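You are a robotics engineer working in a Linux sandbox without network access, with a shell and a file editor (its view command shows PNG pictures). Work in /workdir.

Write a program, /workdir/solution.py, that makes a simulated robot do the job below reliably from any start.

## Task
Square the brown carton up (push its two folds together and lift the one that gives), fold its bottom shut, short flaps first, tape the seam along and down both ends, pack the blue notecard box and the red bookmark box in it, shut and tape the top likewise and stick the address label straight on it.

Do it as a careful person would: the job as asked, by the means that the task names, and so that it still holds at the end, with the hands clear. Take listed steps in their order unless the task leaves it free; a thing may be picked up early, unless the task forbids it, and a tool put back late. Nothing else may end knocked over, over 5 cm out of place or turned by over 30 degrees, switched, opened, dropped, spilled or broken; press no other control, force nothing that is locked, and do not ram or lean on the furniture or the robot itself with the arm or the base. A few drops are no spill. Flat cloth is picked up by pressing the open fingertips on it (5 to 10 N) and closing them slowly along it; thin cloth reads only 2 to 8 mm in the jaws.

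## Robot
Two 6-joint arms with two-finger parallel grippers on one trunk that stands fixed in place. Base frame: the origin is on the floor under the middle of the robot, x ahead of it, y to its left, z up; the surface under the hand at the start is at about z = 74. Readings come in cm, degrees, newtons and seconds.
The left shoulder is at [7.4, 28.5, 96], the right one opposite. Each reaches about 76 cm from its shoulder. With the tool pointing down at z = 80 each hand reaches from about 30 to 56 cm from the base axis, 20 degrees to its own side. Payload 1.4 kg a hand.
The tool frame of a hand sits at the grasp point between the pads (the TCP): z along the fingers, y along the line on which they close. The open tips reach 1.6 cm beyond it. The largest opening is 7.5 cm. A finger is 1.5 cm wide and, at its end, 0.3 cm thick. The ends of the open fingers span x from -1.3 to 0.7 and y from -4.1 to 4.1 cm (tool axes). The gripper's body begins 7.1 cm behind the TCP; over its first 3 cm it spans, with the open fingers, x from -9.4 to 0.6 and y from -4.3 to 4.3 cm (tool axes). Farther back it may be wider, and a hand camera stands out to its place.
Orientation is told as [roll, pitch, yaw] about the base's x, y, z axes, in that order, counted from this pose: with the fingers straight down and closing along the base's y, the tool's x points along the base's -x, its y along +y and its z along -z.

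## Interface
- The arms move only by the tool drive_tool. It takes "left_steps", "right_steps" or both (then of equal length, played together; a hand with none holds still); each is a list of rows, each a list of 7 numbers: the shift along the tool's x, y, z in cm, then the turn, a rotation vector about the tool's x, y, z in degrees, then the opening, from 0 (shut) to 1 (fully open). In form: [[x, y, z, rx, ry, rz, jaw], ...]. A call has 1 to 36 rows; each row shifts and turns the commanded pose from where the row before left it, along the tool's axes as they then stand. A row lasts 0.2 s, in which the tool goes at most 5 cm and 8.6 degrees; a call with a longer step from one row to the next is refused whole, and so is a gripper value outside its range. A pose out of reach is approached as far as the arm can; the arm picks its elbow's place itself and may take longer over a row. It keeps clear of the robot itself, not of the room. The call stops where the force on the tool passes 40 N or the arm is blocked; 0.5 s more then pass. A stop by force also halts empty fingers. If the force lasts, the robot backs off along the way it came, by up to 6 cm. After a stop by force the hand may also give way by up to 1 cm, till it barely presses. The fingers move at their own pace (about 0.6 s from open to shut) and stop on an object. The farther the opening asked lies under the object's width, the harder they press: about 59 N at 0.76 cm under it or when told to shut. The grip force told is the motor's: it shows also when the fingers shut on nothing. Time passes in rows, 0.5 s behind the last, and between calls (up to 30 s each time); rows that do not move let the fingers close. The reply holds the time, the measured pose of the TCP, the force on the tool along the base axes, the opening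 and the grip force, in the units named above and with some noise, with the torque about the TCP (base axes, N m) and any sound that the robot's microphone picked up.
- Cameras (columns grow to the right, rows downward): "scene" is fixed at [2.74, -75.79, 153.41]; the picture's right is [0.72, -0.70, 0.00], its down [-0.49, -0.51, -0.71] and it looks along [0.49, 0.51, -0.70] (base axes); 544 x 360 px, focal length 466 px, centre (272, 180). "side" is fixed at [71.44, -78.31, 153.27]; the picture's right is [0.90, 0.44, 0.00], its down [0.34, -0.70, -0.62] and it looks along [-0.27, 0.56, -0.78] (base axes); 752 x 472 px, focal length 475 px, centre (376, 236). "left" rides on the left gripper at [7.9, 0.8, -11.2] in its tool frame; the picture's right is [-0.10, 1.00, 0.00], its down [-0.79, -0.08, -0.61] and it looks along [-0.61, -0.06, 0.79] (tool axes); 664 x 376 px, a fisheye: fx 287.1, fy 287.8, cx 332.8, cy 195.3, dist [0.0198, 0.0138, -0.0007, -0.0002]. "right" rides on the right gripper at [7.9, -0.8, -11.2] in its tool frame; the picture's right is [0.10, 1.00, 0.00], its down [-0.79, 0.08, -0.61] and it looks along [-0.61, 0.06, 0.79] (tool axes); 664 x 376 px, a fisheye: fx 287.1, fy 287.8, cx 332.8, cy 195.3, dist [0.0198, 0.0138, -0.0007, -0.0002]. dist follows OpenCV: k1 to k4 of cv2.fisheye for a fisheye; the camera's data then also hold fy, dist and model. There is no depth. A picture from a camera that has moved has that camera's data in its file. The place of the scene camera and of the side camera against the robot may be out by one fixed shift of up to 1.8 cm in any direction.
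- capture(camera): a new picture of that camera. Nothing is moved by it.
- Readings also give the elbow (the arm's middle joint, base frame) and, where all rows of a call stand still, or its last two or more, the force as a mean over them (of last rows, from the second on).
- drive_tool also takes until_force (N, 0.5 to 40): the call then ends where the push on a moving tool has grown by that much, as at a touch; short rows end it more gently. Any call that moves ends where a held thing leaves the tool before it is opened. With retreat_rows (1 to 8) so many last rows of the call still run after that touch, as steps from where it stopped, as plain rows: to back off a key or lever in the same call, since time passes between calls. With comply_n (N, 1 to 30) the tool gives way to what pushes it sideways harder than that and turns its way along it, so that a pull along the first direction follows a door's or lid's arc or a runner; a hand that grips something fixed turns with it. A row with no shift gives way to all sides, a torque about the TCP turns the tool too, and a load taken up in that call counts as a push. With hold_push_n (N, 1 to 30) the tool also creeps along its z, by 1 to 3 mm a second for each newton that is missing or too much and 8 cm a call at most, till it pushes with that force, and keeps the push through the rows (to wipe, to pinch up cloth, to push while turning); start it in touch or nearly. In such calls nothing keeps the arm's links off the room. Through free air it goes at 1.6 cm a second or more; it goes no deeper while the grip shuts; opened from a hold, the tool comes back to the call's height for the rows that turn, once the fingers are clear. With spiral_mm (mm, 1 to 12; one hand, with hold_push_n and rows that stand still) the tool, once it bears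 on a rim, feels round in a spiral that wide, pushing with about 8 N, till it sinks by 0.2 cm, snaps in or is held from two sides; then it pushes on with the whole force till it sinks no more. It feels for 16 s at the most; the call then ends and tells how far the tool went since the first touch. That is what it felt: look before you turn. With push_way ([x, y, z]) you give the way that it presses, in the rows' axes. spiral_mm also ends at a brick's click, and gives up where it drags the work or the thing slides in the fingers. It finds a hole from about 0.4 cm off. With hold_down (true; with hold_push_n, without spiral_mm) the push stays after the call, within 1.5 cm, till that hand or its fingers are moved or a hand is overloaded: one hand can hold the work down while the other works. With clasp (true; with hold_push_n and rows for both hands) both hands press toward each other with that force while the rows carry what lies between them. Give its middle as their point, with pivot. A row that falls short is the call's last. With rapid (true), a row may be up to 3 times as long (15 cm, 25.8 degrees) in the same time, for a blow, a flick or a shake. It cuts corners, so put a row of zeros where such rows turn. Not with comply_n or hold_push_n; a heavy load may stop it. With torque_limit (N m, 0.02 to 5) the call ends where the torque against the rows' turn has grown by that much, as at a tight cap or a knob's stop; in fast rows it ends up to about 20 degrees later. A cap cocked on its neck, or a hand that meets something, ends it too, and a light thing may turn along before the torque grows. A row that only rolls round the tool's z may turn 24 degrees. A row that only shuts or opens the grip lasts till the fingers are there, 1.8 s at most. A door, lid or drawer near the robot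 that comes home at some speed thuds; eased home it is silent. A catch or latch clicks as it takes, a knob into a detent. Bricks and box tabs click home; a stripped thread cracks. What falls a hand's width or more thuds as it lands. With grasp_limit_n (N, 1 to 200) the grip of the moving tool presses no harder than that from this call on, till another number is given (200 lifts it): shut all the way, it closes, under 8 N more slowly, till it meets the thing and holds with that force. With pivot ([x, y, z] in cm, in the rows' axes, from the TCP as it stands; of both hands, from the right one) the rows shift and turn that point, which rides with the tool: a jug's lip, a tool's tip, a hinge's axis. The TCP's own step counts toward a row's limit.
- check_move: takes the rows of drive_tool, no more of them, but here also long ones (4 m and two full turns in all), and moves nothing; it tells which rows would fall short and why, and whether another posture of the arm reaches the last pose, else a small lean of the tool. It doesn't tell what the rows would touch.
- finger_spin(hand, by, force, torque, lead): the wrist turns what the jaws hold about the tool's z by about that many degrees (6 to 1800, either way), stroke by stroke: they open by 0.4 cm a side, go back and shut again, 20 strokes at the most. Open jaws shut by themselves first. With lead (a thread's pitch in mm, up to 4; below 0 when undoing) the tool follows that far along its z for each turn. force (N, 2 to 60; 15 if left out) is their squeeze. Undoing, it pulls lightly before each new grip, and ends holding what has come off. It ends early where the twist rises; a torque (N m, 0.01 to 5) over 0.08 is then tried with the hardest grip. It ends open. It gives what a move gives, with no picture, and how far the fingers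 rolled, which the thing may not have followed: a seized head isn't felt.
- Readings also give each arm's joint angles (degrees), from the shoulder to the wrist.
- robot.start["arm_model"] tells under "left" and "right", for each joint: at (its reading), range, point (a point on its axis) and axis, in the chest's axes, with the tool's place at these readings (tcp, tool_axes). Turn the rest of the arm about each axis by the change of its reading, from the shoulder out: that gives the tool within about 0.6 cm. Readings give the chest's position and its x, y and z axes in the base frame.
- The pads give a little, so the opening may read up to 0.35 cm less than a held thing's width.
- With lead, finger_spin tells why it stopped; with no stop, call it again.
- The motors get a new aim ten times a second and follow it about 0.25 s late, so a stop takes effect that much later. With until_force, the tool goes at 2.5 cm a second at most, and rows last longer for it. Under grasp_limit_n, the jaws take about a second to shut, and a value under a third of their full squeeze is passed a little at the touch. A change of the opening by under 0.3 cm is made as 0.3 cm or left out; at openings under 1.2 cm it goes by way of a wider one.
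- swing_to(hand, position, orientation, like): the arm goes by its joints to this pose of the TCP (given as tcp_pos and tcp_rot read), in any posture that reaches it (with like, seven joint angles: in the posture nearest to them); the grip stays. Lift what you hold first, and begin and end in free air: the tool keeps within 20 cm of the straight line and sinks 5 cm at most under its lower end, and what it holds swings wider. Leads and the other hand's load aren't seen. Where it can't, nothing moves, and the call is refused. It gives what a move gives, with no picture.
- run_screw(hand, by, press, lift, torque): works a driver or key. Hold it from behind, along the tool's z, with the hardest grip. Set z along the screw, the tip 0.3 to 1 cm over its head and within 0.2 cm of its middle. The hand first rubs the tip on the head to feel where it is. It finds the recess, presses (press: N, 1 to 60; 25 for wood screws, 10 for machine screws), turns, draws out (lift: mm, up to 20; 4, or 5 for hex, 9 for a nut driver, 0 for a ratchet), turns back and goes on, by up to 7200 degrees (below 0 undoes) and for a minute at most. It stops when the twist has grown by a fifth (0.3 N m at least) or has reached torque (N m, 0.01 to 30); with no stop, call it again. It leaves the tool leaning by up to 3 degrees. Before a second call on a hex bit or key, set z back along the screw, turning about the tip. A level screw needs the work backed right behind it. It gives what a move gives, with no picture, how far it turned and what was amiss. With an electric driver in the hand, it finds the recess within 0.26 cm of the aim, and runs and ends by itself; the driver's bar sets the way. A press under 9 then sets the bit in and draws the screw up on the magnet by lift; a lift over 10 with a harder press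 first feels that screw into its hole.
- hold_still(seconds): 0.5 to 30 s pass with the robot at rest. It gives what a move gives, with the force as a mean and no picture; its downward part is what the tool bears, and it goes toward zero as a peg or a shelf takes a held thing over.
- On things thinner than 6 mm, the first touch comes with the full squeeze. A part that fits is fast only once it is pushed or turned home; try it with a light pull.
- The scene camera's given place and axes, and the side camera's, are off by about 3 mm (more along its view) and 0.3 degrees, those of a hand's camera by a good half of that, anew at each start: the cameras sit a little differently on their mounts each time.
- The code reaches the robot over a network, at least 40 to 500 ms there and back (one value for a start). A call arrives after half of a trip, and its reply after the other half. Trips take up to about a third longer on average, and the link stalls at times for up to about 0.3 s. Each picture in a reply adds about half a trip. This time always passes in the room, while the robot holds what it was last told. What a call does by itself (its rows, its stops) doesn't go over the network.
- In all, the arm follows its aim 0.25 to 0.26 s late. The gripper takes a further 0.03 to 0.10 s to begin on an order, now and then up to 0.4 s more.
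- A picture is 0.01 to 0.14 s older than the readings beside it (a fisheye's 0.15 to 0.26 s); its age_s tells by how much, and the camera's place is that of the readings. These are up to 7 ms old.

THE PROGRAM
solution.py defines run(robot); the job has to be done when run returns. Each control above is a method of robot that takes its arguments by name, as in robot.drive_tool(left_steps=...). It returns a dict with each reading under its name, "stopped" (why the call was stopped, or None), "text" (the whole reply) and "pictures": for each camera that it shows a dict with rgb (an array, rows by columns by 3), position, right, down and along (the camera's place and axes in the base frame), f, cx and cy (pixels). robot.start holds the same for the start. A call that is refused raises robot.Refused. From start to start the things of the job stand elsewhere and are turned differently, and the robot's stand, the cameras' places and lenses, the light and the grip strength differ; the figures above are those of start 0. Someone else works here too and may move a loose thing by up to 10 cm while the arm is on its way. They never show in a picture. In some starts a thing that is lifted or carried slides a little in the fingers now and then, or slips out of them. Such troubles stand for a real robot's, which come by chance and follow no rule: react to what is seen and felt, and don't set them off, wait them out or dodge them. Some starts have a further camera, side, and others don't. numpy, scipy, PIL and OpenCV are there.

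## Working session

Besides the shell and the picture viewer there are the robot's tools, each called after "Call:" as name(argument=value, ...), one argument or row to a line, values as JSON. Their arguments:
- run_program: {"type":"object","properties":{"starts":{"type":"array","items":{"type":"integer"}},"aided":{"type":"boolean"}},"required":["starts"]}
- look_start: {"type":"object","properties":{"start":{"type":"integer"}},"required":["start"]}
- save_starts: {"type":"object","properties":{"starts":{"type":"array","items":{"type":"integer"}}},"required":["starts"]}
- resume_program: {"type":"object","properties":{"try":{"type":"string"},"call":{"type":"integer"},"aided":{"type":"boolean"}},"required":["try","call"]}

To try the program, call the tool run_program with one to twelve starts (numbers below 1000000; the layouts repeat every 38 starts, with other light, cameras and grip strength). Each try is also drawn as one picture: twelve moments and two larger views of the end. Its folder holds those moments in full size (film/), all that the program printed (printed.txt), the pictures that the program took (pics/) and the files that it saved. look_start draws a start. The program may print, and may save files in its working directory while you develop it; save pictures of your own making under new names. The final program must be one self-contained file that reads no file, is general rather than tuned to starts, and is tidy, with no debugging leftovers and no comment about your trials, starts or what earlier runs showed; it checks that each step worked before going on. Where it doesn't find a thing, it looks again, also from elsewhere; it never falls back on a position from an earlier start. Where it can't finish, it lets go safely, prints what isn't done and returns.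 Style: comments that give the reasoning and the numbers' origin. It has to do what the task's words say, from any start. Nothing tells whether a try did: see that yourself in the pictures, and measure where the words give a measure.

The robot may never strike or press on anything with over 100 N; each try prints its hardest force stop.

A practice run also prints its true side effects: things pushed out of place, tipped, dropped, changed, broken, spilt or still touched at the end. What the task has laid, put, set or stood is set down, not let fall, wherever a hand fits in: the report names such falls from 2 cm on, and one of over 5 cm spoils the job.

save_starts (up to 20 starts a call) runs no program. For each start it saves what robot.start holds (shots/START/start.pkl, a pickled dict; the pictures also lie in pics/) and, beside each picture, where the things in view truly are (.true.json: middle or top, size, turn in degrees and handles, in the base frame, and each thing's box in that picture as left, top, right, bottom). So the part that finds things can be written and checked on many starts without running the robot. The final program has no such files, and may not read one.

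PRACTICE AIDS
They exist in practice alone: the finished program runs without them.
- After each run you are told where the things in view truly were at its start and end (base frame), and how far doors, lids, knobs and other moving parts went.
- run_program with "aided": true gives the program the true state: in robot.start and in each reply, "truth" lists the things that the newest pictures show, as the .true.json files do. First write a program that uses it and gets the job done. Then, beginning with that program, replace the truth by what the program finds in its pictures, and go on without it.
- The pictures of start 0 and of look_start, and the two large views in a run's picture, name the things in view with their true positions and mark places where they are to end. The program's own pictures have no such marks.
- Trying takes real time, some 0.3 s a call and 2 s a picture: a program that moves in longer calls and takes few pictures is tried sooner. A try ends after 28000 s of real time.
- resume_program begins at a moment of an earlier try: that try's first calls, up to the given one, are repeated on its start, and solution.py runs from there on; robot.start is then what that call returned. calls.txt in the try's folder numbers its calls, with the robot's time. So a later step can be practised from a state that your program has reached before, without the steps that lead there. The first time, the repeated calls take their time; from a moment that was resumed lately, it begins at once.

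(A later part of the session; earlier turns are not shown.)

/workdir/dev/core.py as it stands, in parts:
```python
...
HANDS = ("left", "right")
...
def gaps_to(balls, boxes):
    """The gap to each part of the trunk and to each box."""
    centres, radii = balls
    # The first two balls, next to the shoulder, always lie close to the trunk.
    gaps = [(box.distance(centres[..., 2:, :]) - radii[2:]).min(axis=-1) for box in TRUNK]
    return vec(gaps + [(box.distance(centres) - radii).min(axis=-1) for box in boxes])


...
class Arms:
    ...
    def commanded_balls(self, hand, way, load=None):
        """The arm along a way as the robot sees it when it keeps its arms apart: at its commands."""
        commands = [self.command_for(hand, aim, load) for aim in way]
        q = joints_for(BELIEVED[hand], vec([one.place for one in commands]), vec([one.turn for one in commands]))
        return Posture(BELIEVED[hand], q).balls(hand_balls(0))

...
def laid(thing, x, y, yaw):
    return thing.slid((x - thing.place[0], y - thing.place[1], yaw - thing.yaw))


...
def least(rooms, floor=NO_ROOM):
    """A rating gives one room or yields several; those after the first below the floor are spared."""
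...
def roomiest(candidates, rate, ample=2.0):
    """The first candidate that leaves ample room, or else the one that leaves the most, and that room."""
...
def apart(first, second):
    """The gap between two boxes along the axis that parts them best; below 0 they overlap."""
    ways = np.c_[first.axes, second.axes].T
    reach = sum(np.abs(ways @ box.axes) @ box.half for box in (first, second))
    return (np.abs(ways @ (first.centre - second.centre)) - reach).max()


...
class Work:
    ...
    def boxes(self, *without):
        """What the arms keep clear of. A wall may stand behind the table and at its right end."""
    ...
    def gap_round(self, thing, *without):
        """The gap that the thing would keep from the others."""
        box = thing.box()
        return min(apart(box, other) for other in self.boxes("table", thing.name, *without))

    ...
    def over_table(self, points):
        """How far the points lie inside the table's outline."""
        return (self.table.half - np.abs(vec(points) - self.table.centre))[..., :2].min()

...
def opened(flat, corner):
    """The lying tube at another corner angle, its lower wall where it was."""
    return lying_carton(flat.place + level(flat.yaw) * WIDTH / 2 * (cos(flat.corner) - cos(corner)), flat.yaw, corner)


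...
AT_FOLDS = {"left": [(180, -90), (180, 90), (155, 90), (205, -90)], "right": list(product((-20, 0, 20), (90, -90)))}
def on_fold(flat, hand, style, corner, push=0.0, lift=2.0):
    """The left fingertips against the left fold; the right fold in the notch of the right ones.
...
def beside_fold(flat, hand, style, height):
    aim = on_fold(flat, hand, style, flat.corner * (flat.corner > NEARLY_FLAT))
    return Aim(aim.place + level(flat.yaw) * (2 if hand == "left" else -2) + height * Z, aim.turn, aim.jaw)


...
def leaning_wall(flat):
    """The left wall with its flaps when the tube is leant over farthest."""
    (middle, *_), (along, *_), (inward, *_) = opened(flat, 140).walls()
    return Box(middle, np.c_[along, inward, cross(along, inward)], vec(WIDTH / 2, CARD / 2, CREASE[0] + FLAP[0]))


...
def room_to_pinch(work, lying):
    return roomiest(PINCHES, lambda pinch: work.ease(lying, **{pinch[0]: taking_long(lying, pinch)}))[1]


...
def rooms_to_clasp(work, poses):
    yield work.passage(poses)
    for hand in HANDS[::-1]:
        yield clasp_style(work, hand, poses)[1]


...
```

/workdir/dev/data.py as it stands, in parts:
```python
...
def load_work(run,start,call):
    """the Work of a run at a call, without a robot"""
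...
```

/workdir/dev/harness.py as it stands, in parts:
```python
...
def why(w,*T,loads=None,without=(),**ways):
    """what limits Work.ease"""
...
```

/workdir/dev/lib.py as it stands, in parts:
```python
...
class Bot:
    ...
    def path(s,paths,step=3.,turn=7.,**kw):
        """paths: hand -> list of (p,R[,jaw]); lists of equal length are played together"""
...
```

View /workdir/v/a.png

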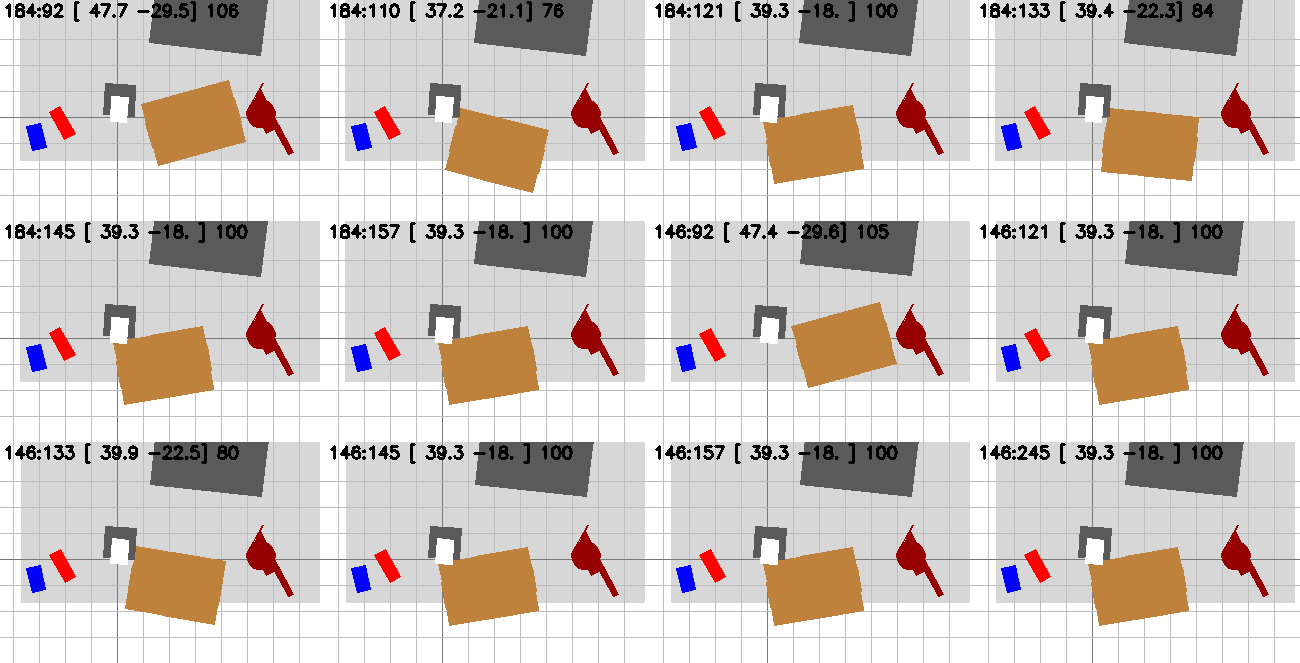

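```bash
cd /workdir && grep -n "FEEDER\b" src/*.py | head; grep -n "def why" -A22 dev/harness.py; cat > /tmp/a.py <<'E'
import sys; sys.path.insert(0,'/workdir/dev')
from plan import *
w=load_work(112,'184',92); flat=w.carton; print(w.edge, w.things['feeder'].place if 'feeder' in w.things else list(w.things))
def rooms_at(flat):
    work=w; tube = opened(flat, 80)
    yield work.gap_round(flat) + 1
    yield min(apart(leaning_wall(flat), box) for box in work.boxes("table", "carton")) + 0.5
    yield work.over_table(flat.place) - 3
    for hand in HANDS:
        yield roomiest(AT_FOLDS[hand], partial(ease_at_fold, work, flat, hand), ample=3)[1]
    yield room_to_pinch(work, tube) + 1
    yield least(rooms_to_clasp(work, [tube, tube]))
for x in (39,41,44,47):
  for y in (-18,-22,-26,-30):
    for yaw in (80,90,100,110,120):
        r=np.array(list(rooms_at(laid(flat,x,y,yaw)))); 
        m=min(r[:5].min(),max(r[5],min(1.5,r[6])))
        if m>-3: print(x,y,yaw,np.round(r,1),round(m,1))
E
python3 /tmp/a.py
```

```text
src/30_shapes.py:274:FEEDER = brick("label feeder", None, (12, 11.8, 7.5))
src/40_room.py:27:    return FEEDER.slid((*(label.place + 3.5 * level(yaw))[:2], yaw))
src/40_room.py:237:        behind = (FEEDER.name, "carton") if thing.name == LABEL.name else ()
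src/40_room.py:256:        others = [other for name, other in self.things.items() if name not in (thing.name, FEEDER.name)]
src/80_label.py:60:        yield work.ease(work.things[FEEDER.name], label, left=chain(*peeling(label, style)))
110:def why(w,*T,loads=None,without=(),**ways):
111-    """what limits Work.ease"""
112-    a=w.arms; o=[]; B=[]; touched=[t.name for t in T]+list(without)
113-    names=['trunk','mast','wallx','wally']+[n for n in w.things if n not in touched]; boxes=list(TRUNK)+w.boxes('table',*touched)
114-    near=[('table',w.table)]+[(t.name,t.box()) for t in T]
115-    for h,way in ways.items():
116-        way=way if isinstance(way,list) else [way]; q=vec([a.joints(h,x) for x in way]); s=np.minimum(q-LOWEST,HIGHEST-q); i,j=np.unravel_index(s.argmin(),s.shape); o.append((s.min()/4,f'{h[0]}J{j+1}={q[i,j]:.0f}@{i}'))
117-        c,r=a.balls(h,q,max(x.jaw or 0 for x in way),(loads or {}).get(h)); B.append((c,r))
118-        for n,b in zip(names,boxes):
119-            g=b.distance(c)-r
120-            if n in('trunk','mast'): g[:,:2]=99
121-            i,j=np.unravel_index(g.argmin(),g.shape); o.append((g.min(),f'{h[0]}b{j}-{n[:7]}@{i}'))
122-        for n,b in near:
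123-            g=b.distance(c[:,:ABOVE_FINGERS])-r[:ABOVE_FINGERS]+2; i,j=np.unravel_index(g.argmin(),g.shape); o.append((g.min(),f'{h[0]}b{j}~{n[:7]}@{i}'))
124-    if len(B)==2: g=gap_between(*B); o.append((g.min(),f'twin@{g.argmin()}'))
125-    return ' '.join(f'{t}:{v:.1f}' for v,t in sorted(o)[:2])
126-def gun():
127-    """true roller against the true carton: along, across, up, lean"""
128-    t=S.T.get('red tape gun')
129-    if not LIVE or not t or 'brown carton right wall' not in S.T: return
130-    k=TAPING.held(GUN,ARMS.measured('right')); c,d,n,u=tframe(); d=d*np.sign(d@level(W.carton.yaw)); F=np.c_[d,np.cross(Z,d),Z]; r=k.place+k.turn@ROLLER
131-    print('      roller',f1((r-c-4.97*Z)@F),f'lean{np.degrees(np.arctan2(-k.turn[:,0]@d,-k.turn[2,0])):.0f}','gun true-believed',f1((vec(t['centre'])+S.off-k.place)@F))
132-def s2(tag=''):
33.333333333333364 ['leaflet', 'tape gun', 'blue notecard box', 'red bookmark box', 'label', 'carton', 'label feeder']
39 -18 90 [-0.1  0.3  2.7  3.9  3.   2.4  2.5] -0.1
39 -18 100 [1.7 3.7 2.7 1.2 1.6 1.1 2.5] 1.2
39 -18 110 [ 3.1  6.   2.7 -2.1  1.1  0.5  2.6] -2.1
39 -22 90 [-0.1  0.1  2.7  1.8  0.1  2.4  2.5] -0.1
39 -22 100 [ 2.4  1.8  2.7  1.2 -0.9  1.1  2.5] -0.9
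39 -22 110 [ 4.5  4.7  2.7 -2.1 -0.9  0.5  3. ] -2.1
39 -26 90 [ 2.6 -2.   2.7  1.6 -0.9  2.4  2. ] -2.0
39 -26 100 [ 3.1  1.6  2.7  1.2 -0.9  1.1  2.5] -0.9
39 -30 80 [ 2.3 -0.6  2.7 -1.8 -0.9  4.1 -1.7] -1.8
39 -30 90 [ 2.2 -1.1  2.7  1.6 -1.9  2.4  2.5] -1.9
39 -30 100 [ 2.9  2.3  2.7  1.2 -1.9  1.1  2.1] -1.9
41 -18 90 [-0.2 -1.7  4.7  3.3  2.3  3.5  2.5] -1.7
41 -18 100 [-0.2  1.7  4.7  3.2  0.7  2.1  2.5] -0.2
41 -18 110 [ 1.2  5.2  4.7 -0.1  0.2  1.1  2.5] -0.1
41 -22 90 [-0.2 -1.9  4.7  0.6 -0.8  3.5  1.4] -1.9
41 -22 100 [ 0.4  1.4  4.7  3.2 -0.9  2.1  2.3] -0.9
41 -22 110 [ 2.6  3.1  4.7 -0.1 -0.9  1.1  2.2] -0.9
41 -26 90 [ 2.5 -2.   4.7  0.2 -0.9  3.5  1.3] -2.0
41 -26 100 [ 1.1 -0.4  4.7  3.2 -1.5  2.1  2.1] -1.5
41 -30 80 [ 1.3 -0.8  4.7 -2.3 -1.2  5.2 -2.6] -2.3
41 -30 90 [ 1.2 -2.   4.7  0.1 -1.9  3.5  1.2] -2.0
44 -18 100 [-0.2 -1.3  7.7  3.7 -0.7  3.9  2.5] -1.3
44 -18 110 [-0.2  2.2  7.7  2.9 -0.7  2.6  2.5] -0.7
44 -22 100 [-0.2 -1.6  7.7  1.7 -0.9  3.9  2.3] -1.6
44 -26 100 [ 0.7 -1.7  7.7  1.2 -1.9  3.9  2.2] -1.9
44 -30 80 [-0.2 -1.2  7.7 -2.8 -1.9  3.5 -2.6] -2.8
44 -30 90 [-0.2 -2.1  7.7 -1.5 -2.3  5.3 -1.4] -2.3
47 -18 100 [-0.2 -2.7 10.7  3.  -0.9  3.5  2.3] -2.7
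```

```bash
cd /workdir && cat src/10_arm.py | sed -n 1,260p
```

```text
# ---------------------------------------------------------------- the arms

# Lengths and limits as robot.start["arm_model"] gives them. The joints are counted alike for
# both arms: heading, shoulder, elbow, wrist pitch, wrist yaw (0 = straight), roll.
UPPER_ARM, FOREARM, ELBOW_SET, WRIST_LINK = 26.4, 25.23, 13.76, 7.42
TCP_FROM_WRIST = vec(4.46, 0, 16.6)
LOWEST = vec(-140, -88, 15, -88, -88, -118)
HIGHEST = vec(140, 118, 175, 88, 88, 118)
# N cm per degree: how far the joints trail their command under a load.
STIFFNESS = vec(140, 140, 140, 18, 18, 18)
# Beyond that, gears and links give by this share more, which the readings do not show.
UNREAD_GIVE = 0.046
TIP = vec(0, 0, 1.6)
OPENING = 7.5
# The beam that carries the arms, and the mast on it.
TRUNK = (Box(vec(0, 0, 84), np.eye(3), vec(15, 45, 5)), Box(vec(-6, 0, 130), np.eye(3), vec(4, 4, 45)))


@dataclass
class Mount:
    """Where an arm's shoulder stands, how it leans, and by how much each joint's reading is off."""
    place: np.ndarray
    turn: np.ndarray = field(default_factory=lambda: np.eye(3))
    offsets: np.ndarray = field(default_factory=lambda: np.zeros(6))


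# What the robot believes of itself; its readings and commands are in these terms.
BELIEVED = {"left": Mount(vec(6, 30, 96)), "right": Mount(vec(6, -30, 96))}


def joints_for(mount, place, turn):
    """The joint angles for one pose of the TCP or a whole array of them."""
    x, y, height = ((place - turn @ TCP_FROM_WRIST - mount.place) @ mount.turn).T
    swing, turn = np.arctan2(y, x), mount.turn.T @ turn
    # The tool's axes by their parts outwards from the shoulder, sideways and up.
    out = turn[..., 0, :].T * np.cos(swing) + turn[..., 1, :].T * np.sin(swing)
    side = turn[..., 1, :].T * np.cos(swing) - turn[..., 0, :].T * np.sin(swing)
    up = turn[..., 2, :].T
    pitch, yaw = np.arctan2(out[2], -up[2]), np.arcsin(np.clip(side[2], -1, 1))
    back = -out * np.cos(pitch) - up * np.sin(pitch)
    reach, height = np.hypot(x, y) - 2 - WRIST_LINK * np.sin(pitch), height + WRIST_LINK * np.cos(pitch)
    span = (reach ** 2 + height ** 2 - UPPER_ARM ** 2 - FOREARM ** 2) / (2 * UPPER_ARM * FOREARM)
    bend = np.arccos(np.clip(span, -1, 1))
    lean = np.arctan2(reach, height) - np.arctan2(FOREARM * np.sin(bend), UPPER_ARM + FOREARM * np.cos(bend))
    q = np.degrees([swing, lean, bend, np.pi - pitch - lean - bend, yaw, np.arctan2(-back[1], back[0])])
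    return q.T + vec(0, 0, ELBOW_SET, -ELBOW_SET, 0, 0) - mount.offsets


def slack(q):
    """Degrees left to the nearest joint limit; below 0 the pose is out of reach."""
    return np.minimum(q - LOWEST, HIGHEST - q).min(axis=-1)


class Posture:
    """Where the links are, for one set of joint angles or a whole array of them."""

    def __init__(self, mount, q):
        a = np.moveaxis(q + mount.offsets, -1, 0)[..., None]
        ahead, left, up = mount.turn.T
        out = ahead * cos(a[0]) + left * sin(a[0])
        side = cross(up, out)

        def in_plane(from_up):
            return out * sin(from_up) + up * cos(from_up)

        self.root = mount.place
        self.shoulder = mount.place + 2 * out
        self.elbow = self.shoulder + UPPER_ARM * in_plane(a[1])
        self.forearm_root = self.elbow + 6 * in_plane(a[1] + a[2] - 90)
        self.knuckle = self.elbow + FOREARM * in_plane(a[1] + a[2] - ELBOW_SET)
        link = in_plane(a[1] + a[2] + a[3])
        self.front = in_plane(a[1] + a[2] + a[3] - 90)
        self.wrist = self.knuckle + WRIST_LINK * link
        z = link * cos(a[4]) + side * sin(a[4])
        x = -self.front * cos(a[5]) - cross(z, self.front) * sin(a[5])
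        self.turn = np.stack([x, cross(z, x), z], axis=-1)
        self.place = self.wrist + self.turn @ TCP_FROM_WRIST
        self.joint_axes = (up, side, side, side, self.front, z)

    def torques(self, force, point):
        pivots = (self.root, self.shoulder, self.elbow, self.knuckle, self.wrist, self.wrist)
        return vec([axis @ cross(point - pivot, force) for axis, pivot in zip(self.joint_axes, pivots)])

    def sag(self):
        """How far the arm's own weight turns each joint without its reading showing it."""
        weights = ((13, (self.shoulder + self.elbow) / 2, 2), (12, (self.elbow + self.knuckle) / 2, 3),
                   (4, self.wrist, 4), (10, self.wrist + self.turn @ vec(1, 0, 5), 6))
        torque = sum(self.torques(-weight * Z, point) * (np.arange(6) < joints)
                     for weight, point, joints in weights)
        return UNREAD_GIVE * torque / STIFFNESS

    def balls(self, in_hand):
        """Centres and radii of balls that fill the arm; in_hand lists those of the tool."""
        links = [(self.shoulder + (self.elbow - self.shoulder) * k, 4.5) for k in (0.3, 0.55, 0.8, 1)]
        links += [(self.forearm_root + (self.knuckle - self.forearm_root) * k, 3.8)
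                  for k in np.linspace(0, 1, 6)]
        links += [(self.wrist + 6 * self.front, 4.3), (self.knuckle + 4 * self.front, 3)]
        held = self.place[..., None, :] + in_hand[:, :3] @ np.swapaxes(self.turn, -1, -2)
        centres = np.concatenate([np.stack([c for c, _ in links], axis=-2), held], axis=-2)
        return centres, np.r_[[r for _, r in links], in_hand[:, 3]]


@lru_cache
def hand_balls(jaw):
    """The gripper as balls (x, y, z, radius in the tool frame): wedge fingers, body, camera."""
    gap = jaw * OPENING / 2
    balls = [(-4.46, 0, z, 3.2) for z in (-11, -14, -17)]
    balls += [(2, 0, -12.5, 1), (4.5, 0, -12.5, 1), (8.3, 0, -12.6, 2.1)]
    balls += [(x, y, -8.6, 1.9) for x in (-7.9, -4.4, -0.9) for y in (-2.8, 2.8)]
    balls += [(x, y, -7.7, 0.8) for x in (-8.8, -6.1, -2.7, 0) for y in (-3.7, 3.7)]
    for s in (-1, 1):
        balls += [(-0.2, s * (gap + 0.15), 0.9, 0.7), (-0.6, s * (gap + 0.3), -0.8, 1.1)]
        balls += [(x, s * (0.8 * gap + 0.5), -3, 1.3) for x in (-0.6, -2.6)]
        balls += [(x, s * (0.6 * gap + 0.9), -5.6, 1.5) for x in (-0.8, -4.4)]
    return vec(balls)


# So many of an arm's balls come before those of the fingers.
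ABOVE_FINGERS = 32


def gaps_to(balls, boxes):
    """The gap to each part of the trunk and to each box."""
    centres, radii = balls
    # The first two balls, next to the shoulder, always lie close to the trunk.
    gaps = [(box.distance(centres[..., 2:, :]) - radii[2:]).min(axis=-1) for box in TRUNK]
    return vec(gaps + [(box.distance(centres) - radii).min(axis=-1) for box in boxes])


def gap_between(first, second):
    apart = np.linalg.norm(first[0][..., None, :] - second[0][..., None, :, :], axis=-1)
    return (apart - first[1][:, None] - second[1]).min(axis=(-1, -2))


def other_than(hand):
    return HANDS[hand == "left"]


@dataclass
class Aim:
    """A pose for the TCP, the jaws' opening, and a force to exert through a point in the tool's frame."""
    place: np.ndarray
    turn: np.ndarray
    jaw: float = None
    force: np.ndarray = field(default_factory=lambda: np.zeros(3))
    contact: np.ndarray = field(default_factory=TIP.copy)

    def shifted(self, by):
        return replace(self, place=self.place + by)

    def backed(self, by):
        return Aim(self.place - by * self.turn[:, 2], self.turn, self.jaw)

    def lifted(self, by):
        """Open fingers leave a thing upwards, unless one of them is under it."""
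        return self.shifted(by * Z) if abs(self.turn[2, 1]) < 0.4 else self.backed(by)

    def towards(self, other, k):
        return Aim(self.place + k * (other.place - self.place),
                   self.turn @ turned(k * turn_of(self.turn.T @ other.turn)),
                   other.jaw, self.force + k * (other.force - self.force), other.contact)

    @property
    def tip(self):
        return self.place + self.turn @ TIP


def tips_at(point, turn, jaw=None, force=(0, 0, 0)):
    return Aim(point - turn @ TIP, turn, jaw, vec(force))


@dataclass
class Load:
    """What a hand carries, in its tool frame."""
    weight: float = 0.0
    centre: np.ndarray = field(default_factory=lambda: np.zeros(3))
    balls: np.ndarray = field(default_factory=lambda: np.zeros((0, 4)))


class Arms:
    """Moves the arms to absolute poses, allowing for their softness and keeping clear of things."""

    def __init__(self, robot):
        self.robot = robot
        self.reply = robot.start
        self.mount = dict(BELIEVED)
        self.load = {hand: Load() for hand in HANDS}
        self.command = {hand: self.reading(hand) for hand in HANDS}
        self.aim = {hand: self.measured(hand) for hand in HANDS}
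        self.random = np.random.default_rng(0)
        self.heard = ""
        # Hands whose command is known only roughly, as the robot has cut their rows short.
        self.adrift = set()

    def reading(self, hand):
        turn = Rotation.from_euler("xyz", self.reply[hand + "_tcp_rot"], degrees=True).as_matrix()
        return Aim(vec(self.reply[hand + "_tcp_pos"]), turn @ DOWN, min(1.0, self.width(hand) / OPENING))

    def bent_joints(self, hand, reading):
        """The joint angles behind a reading, with what they give unseen under weight and load."""
        q, commanded = (joints_for(BELIEVED[hand], a.place, a.turn) for a in (reading, self.command[hand]))
        return q + Posture(BELIEVED[hand], q).sag() + UNREAD_GIVE * (q - commanded)

    def measured(self, hand):
        """Where the tool truly is."""
        reading = self.reading(hand)
        posture = Posture(self.mount[hand], self.bent_joints(hand, reading))
        return Aim(posture.place, posture.turn, reading.jaw)

    def short_of(self, hand, aim):
        """In free air the soft arm comes to rest within 1.5 cm of its aim."""
        return np.linalg.norm(self.measured(hand).place - aim.place)

    def width(self, hand):
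        return max(0.0, self.reply[hand + "_grip_width"])

    def joints(self, hand, aim=None):
        """The joint angles for an aim, the present one if none is given, or for a list of them."""
        aim = aim or self.aim[hand]
        if isinstance(aim, list):
            aim = Aim(vec([one.place for one in aim]), vec([one.turn for one in aim]))
        return joints_for(self.mount[hand], aim.place, aim.turn)

    def command_for(self, hand, aim, load=None):
        """The joints are springs: to exert a force, command them that far beyond the pose."""
        q = self.joints(hand, aim)
        # A joint that stops a few degrees short does less harm than a move that is given up halfway.
        if slack(q) < -7:
            raise Failed(f"the {hand} hand cannot reach {aim.place.round()}")
        posture, load = Posture(self.mount[hand], q), load or self.load[hand]
        torque = posture.torques(aim.force, aim.place + aim.turn @ aim.contact)
        torque += posture.torques(load.weight * Z, aim.place + aim.turn @ load.centre)
        q = q - posture.sag() + (1 + UNREAD_GIVE) * torque / STIFFNESS
        posture = Posture(BELIEVED[hand], np.clip(q, LOWEST + 1.5, HIGHEST - 1.5))
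        return Aim(posture.place, posture.turn, aim.jaw)

    def move(self, step=2.0, turn=6.0, options=None, **ways):
        """Run through lists of aims, one list a hand, together; False if the robot stopped early."""
        ways = {hand: way if isinstance(way, list) else [way] for hand, way in ways.items()}
        rows = {hand: [] for hand in ways}
        last = {hand: (self.aim[hand], self.command[hand]) for hand in ways}
        for aims in zip(*ways.values()):
            new, count = {}, 1
            for hand, aim in zip(ways, aims):
                aim = replace(aim, jaw=last[hand][0].jaw) if aim.jaw is None else aim
                new[hand] = (aim, self.command_for(hand, aim))
                before, after = last[hand][1], new[hand][1]
                count = max(count, np.linalg.norm(after.place - before.place) / step,
                            np.linalg.norm(turn_of(before.turn.T @ after.turn)) / turn)
            count = int(np.ceil(count - 1e-6))
            for hand in ways:
                rows[hand] += [tuple(a.towards(b, k / count) for a, b in zip(last[hand], new[hand]))
                               for k in range(1, count + 1)]
            last = new
        for first in range(0, len(rows[hand]), 36):
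            pressing = {other: aim for other, aim in self.aim.items() if other not in ways and aim.force.any()}
            if self.send({hand: r[first:first + 36] for hand, r in rows.items()}, options or {}):
                continue
            stop = self.reply["stopped"] or ""
            if "left the tool" not in stop:
```

```bash
cd /workdir && cat src/10_arm.py | sed -n 260,410p
```

```text
            if "left the tool" not in stop:
                return False
            if any(self.load[hand].weight for hand in ways if hand in stop or len(ways) == 1):
                raise Slipped(stop)
            # The robot also says so when card that lay between open fingers moves away.
            row = re.search(r"row (\d+)", stop)
            done = min(first + (int(row[1]) if row else 36), len(rows[hand]) - 1)
            ways = {hand: [aim for aim, _ in r[done:]] for hand, r in rows.items()}
            return self.move(step, turn, options, **ways, **{h: [aim] * len(ways[hand]) for h, aim in pressing.items()})
        return True

    def send(self, rows, options):
        steps = {}
        for hand, pairs in rows.items():
            steps[hand + "_steps"] = []
            for aim, command in pairs:
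                before = self.command[hand]
                row = [*((command.place - before.place) @ before.turn),
                       *turn_of(before.turn.T @ command.turn), command.jaw]
                steps[hand + "_steps"].append([float(v) for v in row])
                self.aim[hand], self.command[hand] = aim, command
        self.reply = self.robot.drive_tool(**steps, **options)
        self.heard += str(self.reply.get("heard") or "")
        self.adrift |= {hand for hand in rows if any(key.startswith(hand + " hand out of reach") for key in self.reply)}
        if self.reply["stopped"]:
            # After a stop the robot counts its rows from where the tools stand.
            self.adrift = set(HANDS)
            for hand in HANDS:
                self.command[hand] = replace(self.reading(hand), jaw=self.aim[hand].jaw)
                self.aim[hand] = replace(self.measured(hand), jaw=self.aim[hand].jaw)
        return not self.reply["stopped"]

    def anchor(self, hand):
        """Rows are relative, so an error in the command would stay. In free air, give it absolutely."""
        command = self.command[hand]
        angles = Rotation.from_matrix(command.turn @ DOWN).as_euler("xyz", degrees=True)
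        with suppress(self.robot.Refused):
            self.reply = self.robot.swing_to(hand=hand, position=command.place.tolist(), orientation=angles.tolist(),
                                             like=self.reply[hand + "_joint angles"])
            self.adrift.discard(hand)

    def grip(self, hand, jaw, **options):
        """Open or shut the jaws and return what they then hold."""
        self.move(options=options, **{hand: replace(self.aim[hand], jaw=jaw)})
        return self.width(hand)

    def balls(self, hand, q, jaw=None, load=None):
        in_hand = hand_balls(self.aim[hand].jaw if jaw is None else jaw)
        return Posture(self.mount[hand], q).balls(np.r_[in_hand, (load or self.load[hand]).balls])

    def commanded_balls(self, hand, way, load=None):
        """The arm along a way as the robot sees it when it keeps its arms apart: at its commands."""
        commands = [self.command_for(hand, aim, load) for aim in way]
        q = joints_for(BELIEVED[hand], vec([one.place for one in commands]), vec([one.turn for one in commands]))
        return Posture(BELIEVED[hand], q).balls(hand_balls(0))

    def gaps(self, hand, q, boxes, jaw=None):
        """The gaps between that arm, at joint angles q, and the trunk, the boxes and its twin."""
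        balls, other = self.balls(hand, q, jaw), other_than(hand)
        return np.r_[gaps_to(balls, boxes), [gap_between(balls, self.balls(other, self.joints(other)))]]

    def clearance(self, hand, q, boxes, jaw=None):
        return self.gaps(hand, q, boxes, jaw).min(axis=0)

    def ease(self, boxes, touched=(), loads=None, **ways):
        """The room in cm that the ways would leave; 4 degrees of a joint or 0.5 cm of reach count as 1.

        The fingers and their load may meet the touched boxes, and the hand come 2 cm closer to them.
        """
        room, balls = np.inf, []
        for hand, way in ways.items():
            way = way if isinstance(way, list) else [way]
            q = self.joints(hand, way)
            unreached = (UPPER_ARM + FOREARM) * (1 - cos((q[:, 2].min() - ELBOW_SET) / 2))
            room = min(room, slack(q).min() / 4, 2 * unreached)
            if room < 0:
                return room - 5
            centres, radii = self.balls(hand, q, max(aim.jaw or 0 for aim in way), (loads or {}).get(hand))
            balls.append((centres, radii))
            room = min(room, gaps_to(balls[-1], boxes).min(),
                       gaps_to((centres[:, :ABOVE_FINGERS], radii[:ABOVE_FINGERS] - 2), touched).min())
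        return min(room, gap_between(*balls).min()) if len(balls) == 2 else room

    def route(self, hand, goal, boxes, jaw, margin):
        """Joint-space corners of a short way to the goal that keeps the margin, or None."""
        start = self.joints(hand)
        lever = vec(1, 1, 0.8, 0.5, 0.45, 0.3)
        ends = [(q, self.gaps(hand, q, boxes, jaw)[:, None] - 0.3) for q in (start, goal)]

        def length(a, b):
            return np.linalg.norm((a - b) * lever, axis=-1)

        def free(a, b):
            q = np.linspace(a, b, int(length(a, b) / 2.5) + 2)
            # Close to its ends the way may pass each thing as closely as they do.
            need = np.min([gaps + 0.12 * length(q, end) for end, gaps in ends], axis=0)
            return (self.gaps(hand, q, boxes, jaw) >= np.minimum(need, margin)).all()

        if free(start, goal):
            return [start, goal]
        for spread in (15, 8, 30, 45):
            mix = self.random.uniform(-0.1, 1.1, (400, 1))
            if spread < 10:
                # Out of a narrow place the way often leads by a point close to it.
                mix = mix.round()
            via = start + mix * (goal - start) + self.random.normal(0, spread, (400, 6))
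            via = via[slack(via) > 6]
            via = via[self.clearance(hand, via, boxes, jaw) > margin]
            via = via[np.argsort(length(via, start) + length(via, goal))][:70]
            near, far = [], []
            for q in via:
                from_start, to_goal = free(start, q), free(q, goal)
                if from_start and to_goal:
                    return [start, q, goal]
                near += [q] * bool(from_start)
                far += [q] * bool(to_goal)
            pairs = sorted(((a, b) for a in near for b in far),
                           key=lambda p: length(start, p[0]) + length(*p) + length(p[1], goal))
            for a, b in pairs[:80]:
                if free(a, b):
                    return [start, a, b, goal]
        return None

    def travel(self, hand, aim, boxes):
        """Go through free air to the aim."""
        goal = self.joints(hand, aim)
        if slack(goal) < 0:
            raise Failed(f"the {hand} hand cannot reach {aim.place.round()}")
        jaw = self.aim[hand].jaw if aim.jaw is None else aim.jaw
        widest = max(jaw, self.aim[hand].jaw)
        for _ in range(3):
            # The tool cuts corners and trails its command by up to 2 cm in a quick move.
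            corners = self.route(hand, goal, boxes, widest, 3) or self.route(hand, goal, boxes, widest, 1)
            if corners is None:
                continue
            q = np.concatenate([np.linspace(a, b, 2 * int(np.abs(a - b).max() / 4) + 3)[1:]
                                for a, b in zip(corners, corners[1:])])
            # A row for every 4 degrees of a joint, and close to things for every 2.
            kept = (np.arange(len(q)) % 2 == 1) | (self.clearance(hand, q, boxes, widest) < 4.5)
            posture = Posture(self.mount[hand], q[kept])
            if self.move(step=4.5, turn=8.4, **{hand: [Aim(p, t, jaw) for p, t in zip(posture.place, posture.turn)]}):
                if hand in self.adrift or self.short_of(hand, aim) > 1.5:
                    self.anchor(hand)
                if self.short_of(hand, aim) < 3.5:
                    return
                break
        raise Failed(f"the {hand} hand finds no free way to {aim.place.round()}")
```

```bash
cd /workdir && cat > /tmp/a.py <<'E'
import sys; sys.path.insert(0,'/workdir/dev')
from plan import *
w=load_work(112,'184',92); flat=w.carton
for n,t in w.things.items(): print(n,np.round(t.place,1),round(t.yaw))
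for n,t in w.T.items():
    if 'feed' in n or 'label' in n or 'dispens' in n: print(n,{k:v for k,v in t.items() if k!='box'})
for x,y,yaw in ((39,-22,100),(41,-26,100),(41,-26,90),(44,-26,100),(44,-26,90),(47.7,-29.5,106),(41,-22,110)):
    f=laid(flat,x,y,yaw); print(x,y,yaw)
    for hand in HANDS:
        for style in AT_FOLDS[hand]:
            way = [beside_fold(f, hand, style, height) for height in (0, 2.5, 5)]
            way += [on_fold(f, hand, style, corner) for corner in ((30, 70, 90, 115, 140) if hand == "right" else ())]
            if hand=='right': print('  ',hand,style,why(w,f,**{hand:way}),'table %.1f'%(w.over_table(way[0].tip)-1),'trunk %.1f'%(gaps_to(w.arms.commanded_balls(hand, [on_fold(f, hand, style, 7, 17)]), []).min() + 2))
    print('  leaning',[(round(apart(leaning_wall(f),b),1)) for b in w.boxes('table','carton')])
E
python3 /tmp/a.py; cat src/50_carry.py | sed -n '/^def clear_gun/,$p'
```

```text
leaflet [ 90.6 -35.6  83.8] -6
tape gun [ 48.3 -58.   76.9] 30
blue notecard box [42.3 31.  75.6] 103
red bookmark box [47.5 21.1 75.3] 120
label [52.9 -0.8 81.5] 87
carton [ 47.7 -29.5  74.6] 106
label feeder [56.4 -1.  77.8] -3
address label {'name': 'address label', 'centre': [53.1, -1.1, 81.5], 'size': [6.4, 9.6, 0.0], 'yaw': -94.0, 'tilt': 0, 'foot_top_z': [81.4, 81.6]}
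label feeder {'name': 'label feeder', 'centre': [56.6, -1.3, 77.7], 'size': [12.0, 11.8, 7.5], 'yaw': -94.0, 'tilt': 0, 'foot_top_z': [74.0, 81.5]}
39 -22 100
   right (-20, 90) rb24-tape gu@0:-0.9 rJ4=65@4:5.8 table 8.1 trunk 15.7
def clear_gun(work):
    """Lay the gun ready now if that takes it out of the way."""
    if any(place.place[1] < work.things[GUN.name].place[1] for place in ready_places(work)):
        ready_gun(work)


def return_gun(work):
    bring_gun(work, [work.homes[GUN.name]])


def box_grip(work, thing, tilts=(0,)):
    return roomiest(box_grips(thing, tilts), partial(ease_of_grip, work, "left", thing))


def make_handy(work, name):
    """Move a box, where needed, to the left of the work and within reach of the upright left hand.

    One that the left hand can hardly take is first brought nearer by the right one.
    """
    def handiness(box):
        yield box.box().corners()[:, 1].min() - 9
        yield box_grip(packing, box)[1]

    def rate(place):
        yield work.over_table(place.box().corners()) + 0.5
        yield work.gap_round(place) - 1
        yield from handiness(place) if hand == "left" else [box_grip(work, place, (0, 15, 30))[1]]
        yield roomiest(grips, partial(ease_of_grip, work, hand, place))[1] + 0.5

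    # The box will be taken with the open carton standing beside it.
    packing = work if work.carton.lower.any() else work.supposing(standing_carton((38, -5), 95, False))
    rooms = [roomiest(box_grips(work.things[name]), partial(ease_of_grip, work, hand, work.things[name]))[1]
             for hand in HANDS]
    for hand in ("left",) if rooms[0] > min(1, rooms[1]) else ("right", "left"):
        thing = work.things[name]
        grips = [grip for grip in box_grips(thing) if ease_of_grip(work, hand, thing, grip) > 0]
        if (now := least(handiness(thing))) > 2:
            return
        spots = product(work.edge + np.arange(6, 26, 3), range(-8, 40, 3), thing.yaw + np.arange(-135, 181, 45))
        place, room = best_place(thing, spots, rate)
        if room > max(now + 0.8, 0):
            shift(work, hand, name, [place], grips)
    check(box_grip(work, work.things[name])[1] > NO_ROOM, f"there is no room to take the {name}")


def clear_goods(work):
    # The one farther left goes first, as it may be in the other's way.
    for name in sorted((good.name for good in GOODS), key=lambda name: -work.things[name].place[1]):
        make_handy(work, name)Traceback (most recent call last):
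  File "/tmp/a.py", line 13, in <module>
    if hand=='right': print('  ',hand,style,why(w,f,**{hand:way}),'table %.1f'%(w.over_table(way[0].tip)-1),'trunk %.1f'%(gaps_to(w.arms.commanded_balls(hand, [on_fold(f, hand, style, 7, 17)]), []).min() + 2))
                                                                                                                                  ~~~~~~~~~~~~~~~~~~~~~~^^^^^^^^^^^^^^^^^^^^^^^^^^^^^^^^^^^^^^^^
  File "/workdir/dev/core.py", line 420, in commanded_balls
    commands = [self.command_for(hand, aim, load) for aim in way]
                ~~~~~~~~~~~~~~~~^^^^^^^^^^^^^^^^^
  File "/workdir/dev/core.py", line 337, in command_for
    raise Failed(f"the {hand} hand cannot reach {aim.place.round()}")
core.Failed: the right hand cannot reach [ 42. -40.  77.]
```

```bash
cd /workdir && cat src/50_carry.py | sed -n '1,/^def clear_gun/p'
```

```text
# ---------------------------------------------------------------- picking and placing

@dataclass
class Grip:
    """The TCP's pose in a thing's own frame, with the jaws' opening before and width after.

    Pads that close askew stand wider by the excess, unless the thing twists into line with them.
    """
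    place: np.ndarray
    turn: np.ndarray
    opening: float
    width: float
    excess: float = 0.0

    def holds(self, width):
        return -0.7 < width - self.width < self.excess + 0.7

    def aim(self, thing, jaw=0, force=(0, 0, 0), contact=(0, 0, 0)):
        return Aim(thing.place + thing.turn @ self.place, thing.turn @ self.turn, jaw, vec(force),
                   (vec(contact) - self.place) @ self.turn)

    def held(self, thing, tool):
        turn = tool.turn @ self.turn.T
        return replace(thing, place=tool.place - turn @ self.place, turn=turn)

    def showing(self, thing, tool):
        """The same grip, with the thing where it is seen to be."""
        return replace(self, place=(tool.place - thing.place) @ thing.turn, turn=thing.turn.T @ tool.turn)

    def load(self, thing):
        if thing.name == GUN.name:
            weight, centre, balls = GUN_WEIGHT, vec(3.25, 0, 0), GUN_BALLS
        else:
            x, y, radius = thing.size / 2 - (1, 1, 0)
            weight, centre, balls = 0.6, np.zeros(3), vec(list(product((-x, x), (-y, 0, y), [0], [radius])))
        return Load(weight, (centre - self.place) @ self.turn,
                    np.c_[(balls[:, :3] - self.place) @ self.turn, balls[:, 3]])


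def handle_grip(camera_side, tilt, back=6, lean=0):
    """Across the gun's handle of 2.2 by 3.5 cm, the fingers tilting towards the roll and leaning about the handle."""
    turn = turned(X * lean) @ axes(vec(sin(tilt), 0, -cos(tilt)), camera_side * X)
    width, across = 3.5 if abs(lean) == 90 else 2.2, 2.2 * abs(cos(lean)) + 3.5 * abs(sin(lean))
    return Grip(vec(-back, -1.7, -0.2), turn, 0.7 if across < 3 else 0.8, width, across - width)


def clears_roll(grip):
    balls, gun = hand_balls(grip.opening), GUN_BALLS[5:]
    return gap_between((grip.place + balls[:, :3] @ grip.turn.T, balls[:, 3]), (gun[:, :3], gun[:, 3])) > 0.2


GUN_WEIGHT = 4.3
# Four balls for the handle, one for the neck; the rest are the roll and the nose.
GUN_BALLS = vec([(x, -1.7, 0, 1.8) for x in (-13.7, -10.7, -7.7, -4.7)] + [(-1.7, -2.6, 0, 2.5)]
                + [(3.75 + 3 * cos(a), 0.85 + 3 * sin(a), z, 2.4) for a in range(0, 360, 60) for z in (-0.8, 0.8)]
                + [(13.3, -4.1, -1, 2.2), (13.3, -4.1, 1, 2.2), (10.3, -3.6, 0, 2.5)])
TAPING = handle_grip(1, 15)
# Upright and close to the roll is best; the other grips are for a gun that lies far off or has fallen.
FETCHING = [handle_grip(side, tilt, back, lean) for lean, back, tilt, side
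            in product((0, 90, -90, 180, 20, -20, 35, -35), (6, 10), (20, -15, 45, -30), (-1, 1))]
FETCHING = [grip for grip in FETCHING if clears_roll(grip)]
# Across the roll's faces, from wherever neither handle nor roller is in the hand's way.
FETCHING += [Grip(ROLL + 4.4 * level(whence), axes(-level(whence), level(whence + side)), 1, 5.1)
             for whence, side in product((0, 30, 60, 90, 120, 150, 255, 285), (90, -90))]


def box_grips(thing, tilts=(0, 15, 30, 45)):
    """From above across the width, the fingertips 1.6 cm down its sides."""
    width, _, height = thing.size
    return [Grip(Z * height / 2, pointing(towards, tilt), (width + 1.9) / OPENING, width)
            for tilt in tilts for towards in (90, -90)]


def ease_of_grip(work, hand, thing, grip):
    aim = grip.aim(thing, grip.opening)
    balls, way = hand_balls(grip.opening), {hand: [aim, aim.lifted(9)]}
    if (aim.place[2] + balls[:, :3] @ aim.turn[2] - balls[:, 3]).min() < TABLE - 0.6:
        return -9
    # Fingers may pass close by a neighbour; 1.5 cm more keeps that from ruling the choice.
    room = work.ease(thing, **way) + 1.5
    # That does not go for the carton's standing flaps, on which the hand would land.
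    low = [other for other in {**work.things, thing.name: thing}.values() if other is not work.carton or other.corner < 20]
    return room if room < NO_ROOM else min(room, work.ease(*low, **way))


def pick(work, hand, name, plan):
    """Grip the thing as plan(thing) says. Returns the grip, with the thing not yet lifted."""
    arms = work.arms
    for _ in range(3):
        thing = work.things[name]
        grip = plan(thing)
        over = grip.aim(thing, grip.opening).lifted(9)
        # Held as for taping, the camera would be past the roll, which it has to see.
        work.travel(**{hand: over.shifted(5 * thing.turn[:, 0] * (grip is TAPING))})
        found = work.find(thing, work.picture(hand, *work.eyes.fixed))
        if alike(found, thing, 2, 12):
            break
    else:
        raise Failed(f"the {name} does not stay where it was seen")
    if not alike(arms.aim[hand], over, 6, 5):
        # It took a look from all round to be sure of it.
        work.travel(**{hand: over})
    aim = grip.aim(found, grip.opening)
    for step, stage in ((2, aim.lifted(5)), (1.5, aim)):
        arms.move(step=step, **{hand: stage})
        check(arms.short_of(hand, stage) < 2, f"the {hand} hand has met something on its way to the {name}")
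    # Someone may have moved the thing while the hand came down. The hand now hides most of it.
    there = work.fit(found, work.picture(hand, *work.eyes.fixed), spread=(0.5, 0.5, 2), share=0.03)
    check(there and np.linalg.norm(there.place - found.place) < 1.2, f"the {name} has been moved")
    # The small boxes are light card: 14 N carries them and leaves them whole.
    width = arms.grip(hand, 0, grasp_limit_n=200 if name == GUN.name else 14)
    check(grip.holds(width), f"the {hand} hand has missed the {name}")
    work.homes.setdefault(name, found)
    work.carried[hand], arms.load[hand] = (found, grip), grip.load(found)
    return grip


def seated(work, hand, thing, grip):
    """The grip as the cameras now show it: a thing may have slid or turned between the pads."""
    arms = work.arms
    arms.load[hand] = replace(arms.load[hand], balls=Load().balls)
    views, tool = work.picture(*HANDS, *work.eyes.fixed), arms.measured(hand)

    def slid(change):
        return grip.held(thing, Aim(tool.place + tool.turn @ (change * (1, 0, 1)), tool.turn @ turned(change * Y)))

    # The arm hides most of it. By chance alone a slide gains up to 60 points in such pictures, a turn 150.
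    sights = work.sights(grip.held(thing, tool), views)
    fits = [(grip.held(thing, tool), 0)]
    fits += [(best_fit(sights, slid, vec(0.5, turn, 0.5)), chance) for turn, chance in ((0, 60), (4, 150))]
    grip = grip.showing(max(fits, key=lambda fit: score(sights, fit[0]) - fit[1])[0], tool)
    arms.load[hand] = grip.load(thing)
    return grip


def put(work, hand, thing, grip, opening=None):
    """Lower the thing from above its place and let go."""
    arms = work.arms
    arms.move(step=1, **{hand: grip.aim(thing).shifted(-0.1 * Z)})
    check(grip.holds(arms.width(hand)), f"the {thing.name} is no longer in the {hand} hand")
    work.unload(hand)
    arms.move(**{hand: grip.aim(thing)})
    arms.grip(hand, opening or grip.opening, grasp_limit_n=200)
    arms.move(step=1.5, **{hand: arms.aim[hand].lifted(9)})
    work.note(thing)


# How high things are carried: just over the boxes.
LOW = 4


def skimming(work, hand, thing, grip, first, last):
    """Aims that take the held thing from one aim to another with its lowest point just over the table."""
    ends = [grip.held(thing, aim).place for aim in (first, last)]
    balls, way = grip.load(thing).balls, []
    # Turning joint by joint keeps the wrist within its range.
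    turns = Posture(work.arms.mount[hand], np.linspace(*(work.arms.joints(hand, aim) for aim in (first, last)), 16)).turn
    for place, turn in zip(np.linspace(*ends, 16), turns):
        place = place + turn @ grip.turn.T @ grip.place
        way.append(Aim(vec(*place[:2], TABLE + LOW - (balls[:, :3] @ turn[2] - balls[:, 3]).min()), turn, 0))
    return way + [way[-1].towards(last, k) for k in (0.5, 1)]


def carry(work, hand, name, way):
    """Go that way if it is free, and gently: what slips out then falls least far, and stays where it falls."""
    q = work.arms.joints(hand, way[1:])
    if slack(q).min() > 2 and work.arms.clearance(hand, q, work.boxes(name)).min() > 0.5:
        work.arms.move(step=2.2, turn=5.5, **{hand: way})
    else:
        work.travel(name, **{hand: way[-1]})


def shift(work, hand, name, places, grips):
    """Take the thing to the first of the places that suits, and return that place."""
    def plan(thing):
        nonlocal goal
        usable = [(grip, room) for grip in grips if (room := ease_of_grip(work, hand, thing, grip)) > NO_ROOM]
        # Pads that close askew to a thing's faces may twist it, so such grips come last.
        pairs = sorted(product(places, usable), key=lambda c: np.abs(c[1][0].turn[:, 1]).max() < 0.99)
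        goal, (grip, _) = choose(f"move the {name}", pairs,
                                 lambda c: min(c[1][1], ease_of_grip(work, hand, c[0], c[1][0])), ample=1.5)
        return grip

    goal = None
    grip = pick(work, hand, name, plan)
    thing = work.things[name]
    work.arms.move(step=1, **{hand: grip.aim(thing).shifted(LOW * Z)})
    carry(work, hand, name, skimming(work, hand, thing, grip, grip.aim(thing), grip.aim(goal).shifted(LOW * Z)))
    put(work, hand, goal, grip)
    return goal


def gun_places(work, yaws):
    """Free places for the gun to the right of the work."""
    places = (laid(GUN, work.edge + x, y, yaw) for yaw, y, x in product(yaws, range(-61, -42, 3), (15, 12, 18, 21)))
    return [place for place in places if work.gap_round(place, "carton") > 2]


def tilted(gun, edge, angle):
    """The lying gun tilted onto that edge of it, which is given as a direction in its own frame."""
    turn = gun.turn @ turned(cross(Z, edge) * angle)
    return replace(gun, turn=turn, place=vec(*gun.place[:2], TABLE - (GUN_BALLS[:, :3] @ turn[2] - GUN_BALLS[:, 3]).min()))


def gun_stages(work):
    """Postures in which the gun can be let go of on its way, each with the one that it then rests in.

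    To be turned over it is stood on its roll and roller in between. Held by its faces it cannot be
    laid quite flat, and settles by itself as the fingers leave.
    """
    flats = [place for yaw in range(0, 360, 30) for place in gun_places(work, [yaw])[2::8]]
    stable = flats + [tilted(flat, *how) for how in ((level(39.5), 90), (Y, 180)) for flat in flats]
    stable += [laid(work.things[GUN.name], *flat.place[:2], flat.yaw) for flat in flats]
    return [*zip(stable, stable),
            *((tilted(flat, edge, angle), flat) for angle, edge in product((25, 45), (Y, -Y)) for flat in flats)]


def next_places(work, goals, room):
    """Of the places that one grip can take the gun to, those from which the fewest more lead to a goal."""
    def grips_at(gun):
        reached = slack(work.arms.joints("right", [grip.aim(gun) for grip in FETCHING])) > 0
        return {k for k in np.flatnonzero(reached) if ease_of_grip(work, "right", gun, FETCHING[k]) > room}

    now, places, stages = grips_at(work.things[GUN.name]), goals, None
    while now and places:
        arriving = set().union(*map(grips_at, places))
        if arriving & now:
            return places
        stages = [(stage, grips_at(resting)) for stage, resting in gun_stages(work)] if stages is None else stages
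        places = [stage for stage, leaving in stages if leaving & arriving]
        stages = [(stage, leaving) for stage, leaving in stages if not leaving & arriving]
    return []


def bring_gun(work, goals):
    """Bring the gun from however it lies to one of the goals, in stages where one grip will not do."""
    for _ in range(6):
        if any(alike(work.things[GUN.name], goal, 2, 6) for goal in goals):
            return
        places = next_places(work, goals[:12], 0.7) or next_places(work, goals[:12], NO_ROOM)
        if shift(work, "right", GUN.name, places, FETCHING).turn[2, 2] < 0.99:
            work.look_for("right", GUN.name)
    raise Failed("the tape gun cannot be turned the right way")


def ready_places(work):
    """The wrist can roll far enough to take the gun for taping only if it lies turned to the left."""
    places = sorted(gun_places(work, (30, 38, 46)), key=lambda place: place.place[1])
    return [place for place in places if ease_of_grip(work, "right", place, TAPING) > 2.5]


def ready_gun(work):
    bring_gun(work, ready_places(work))


def clear_gun(work):
```

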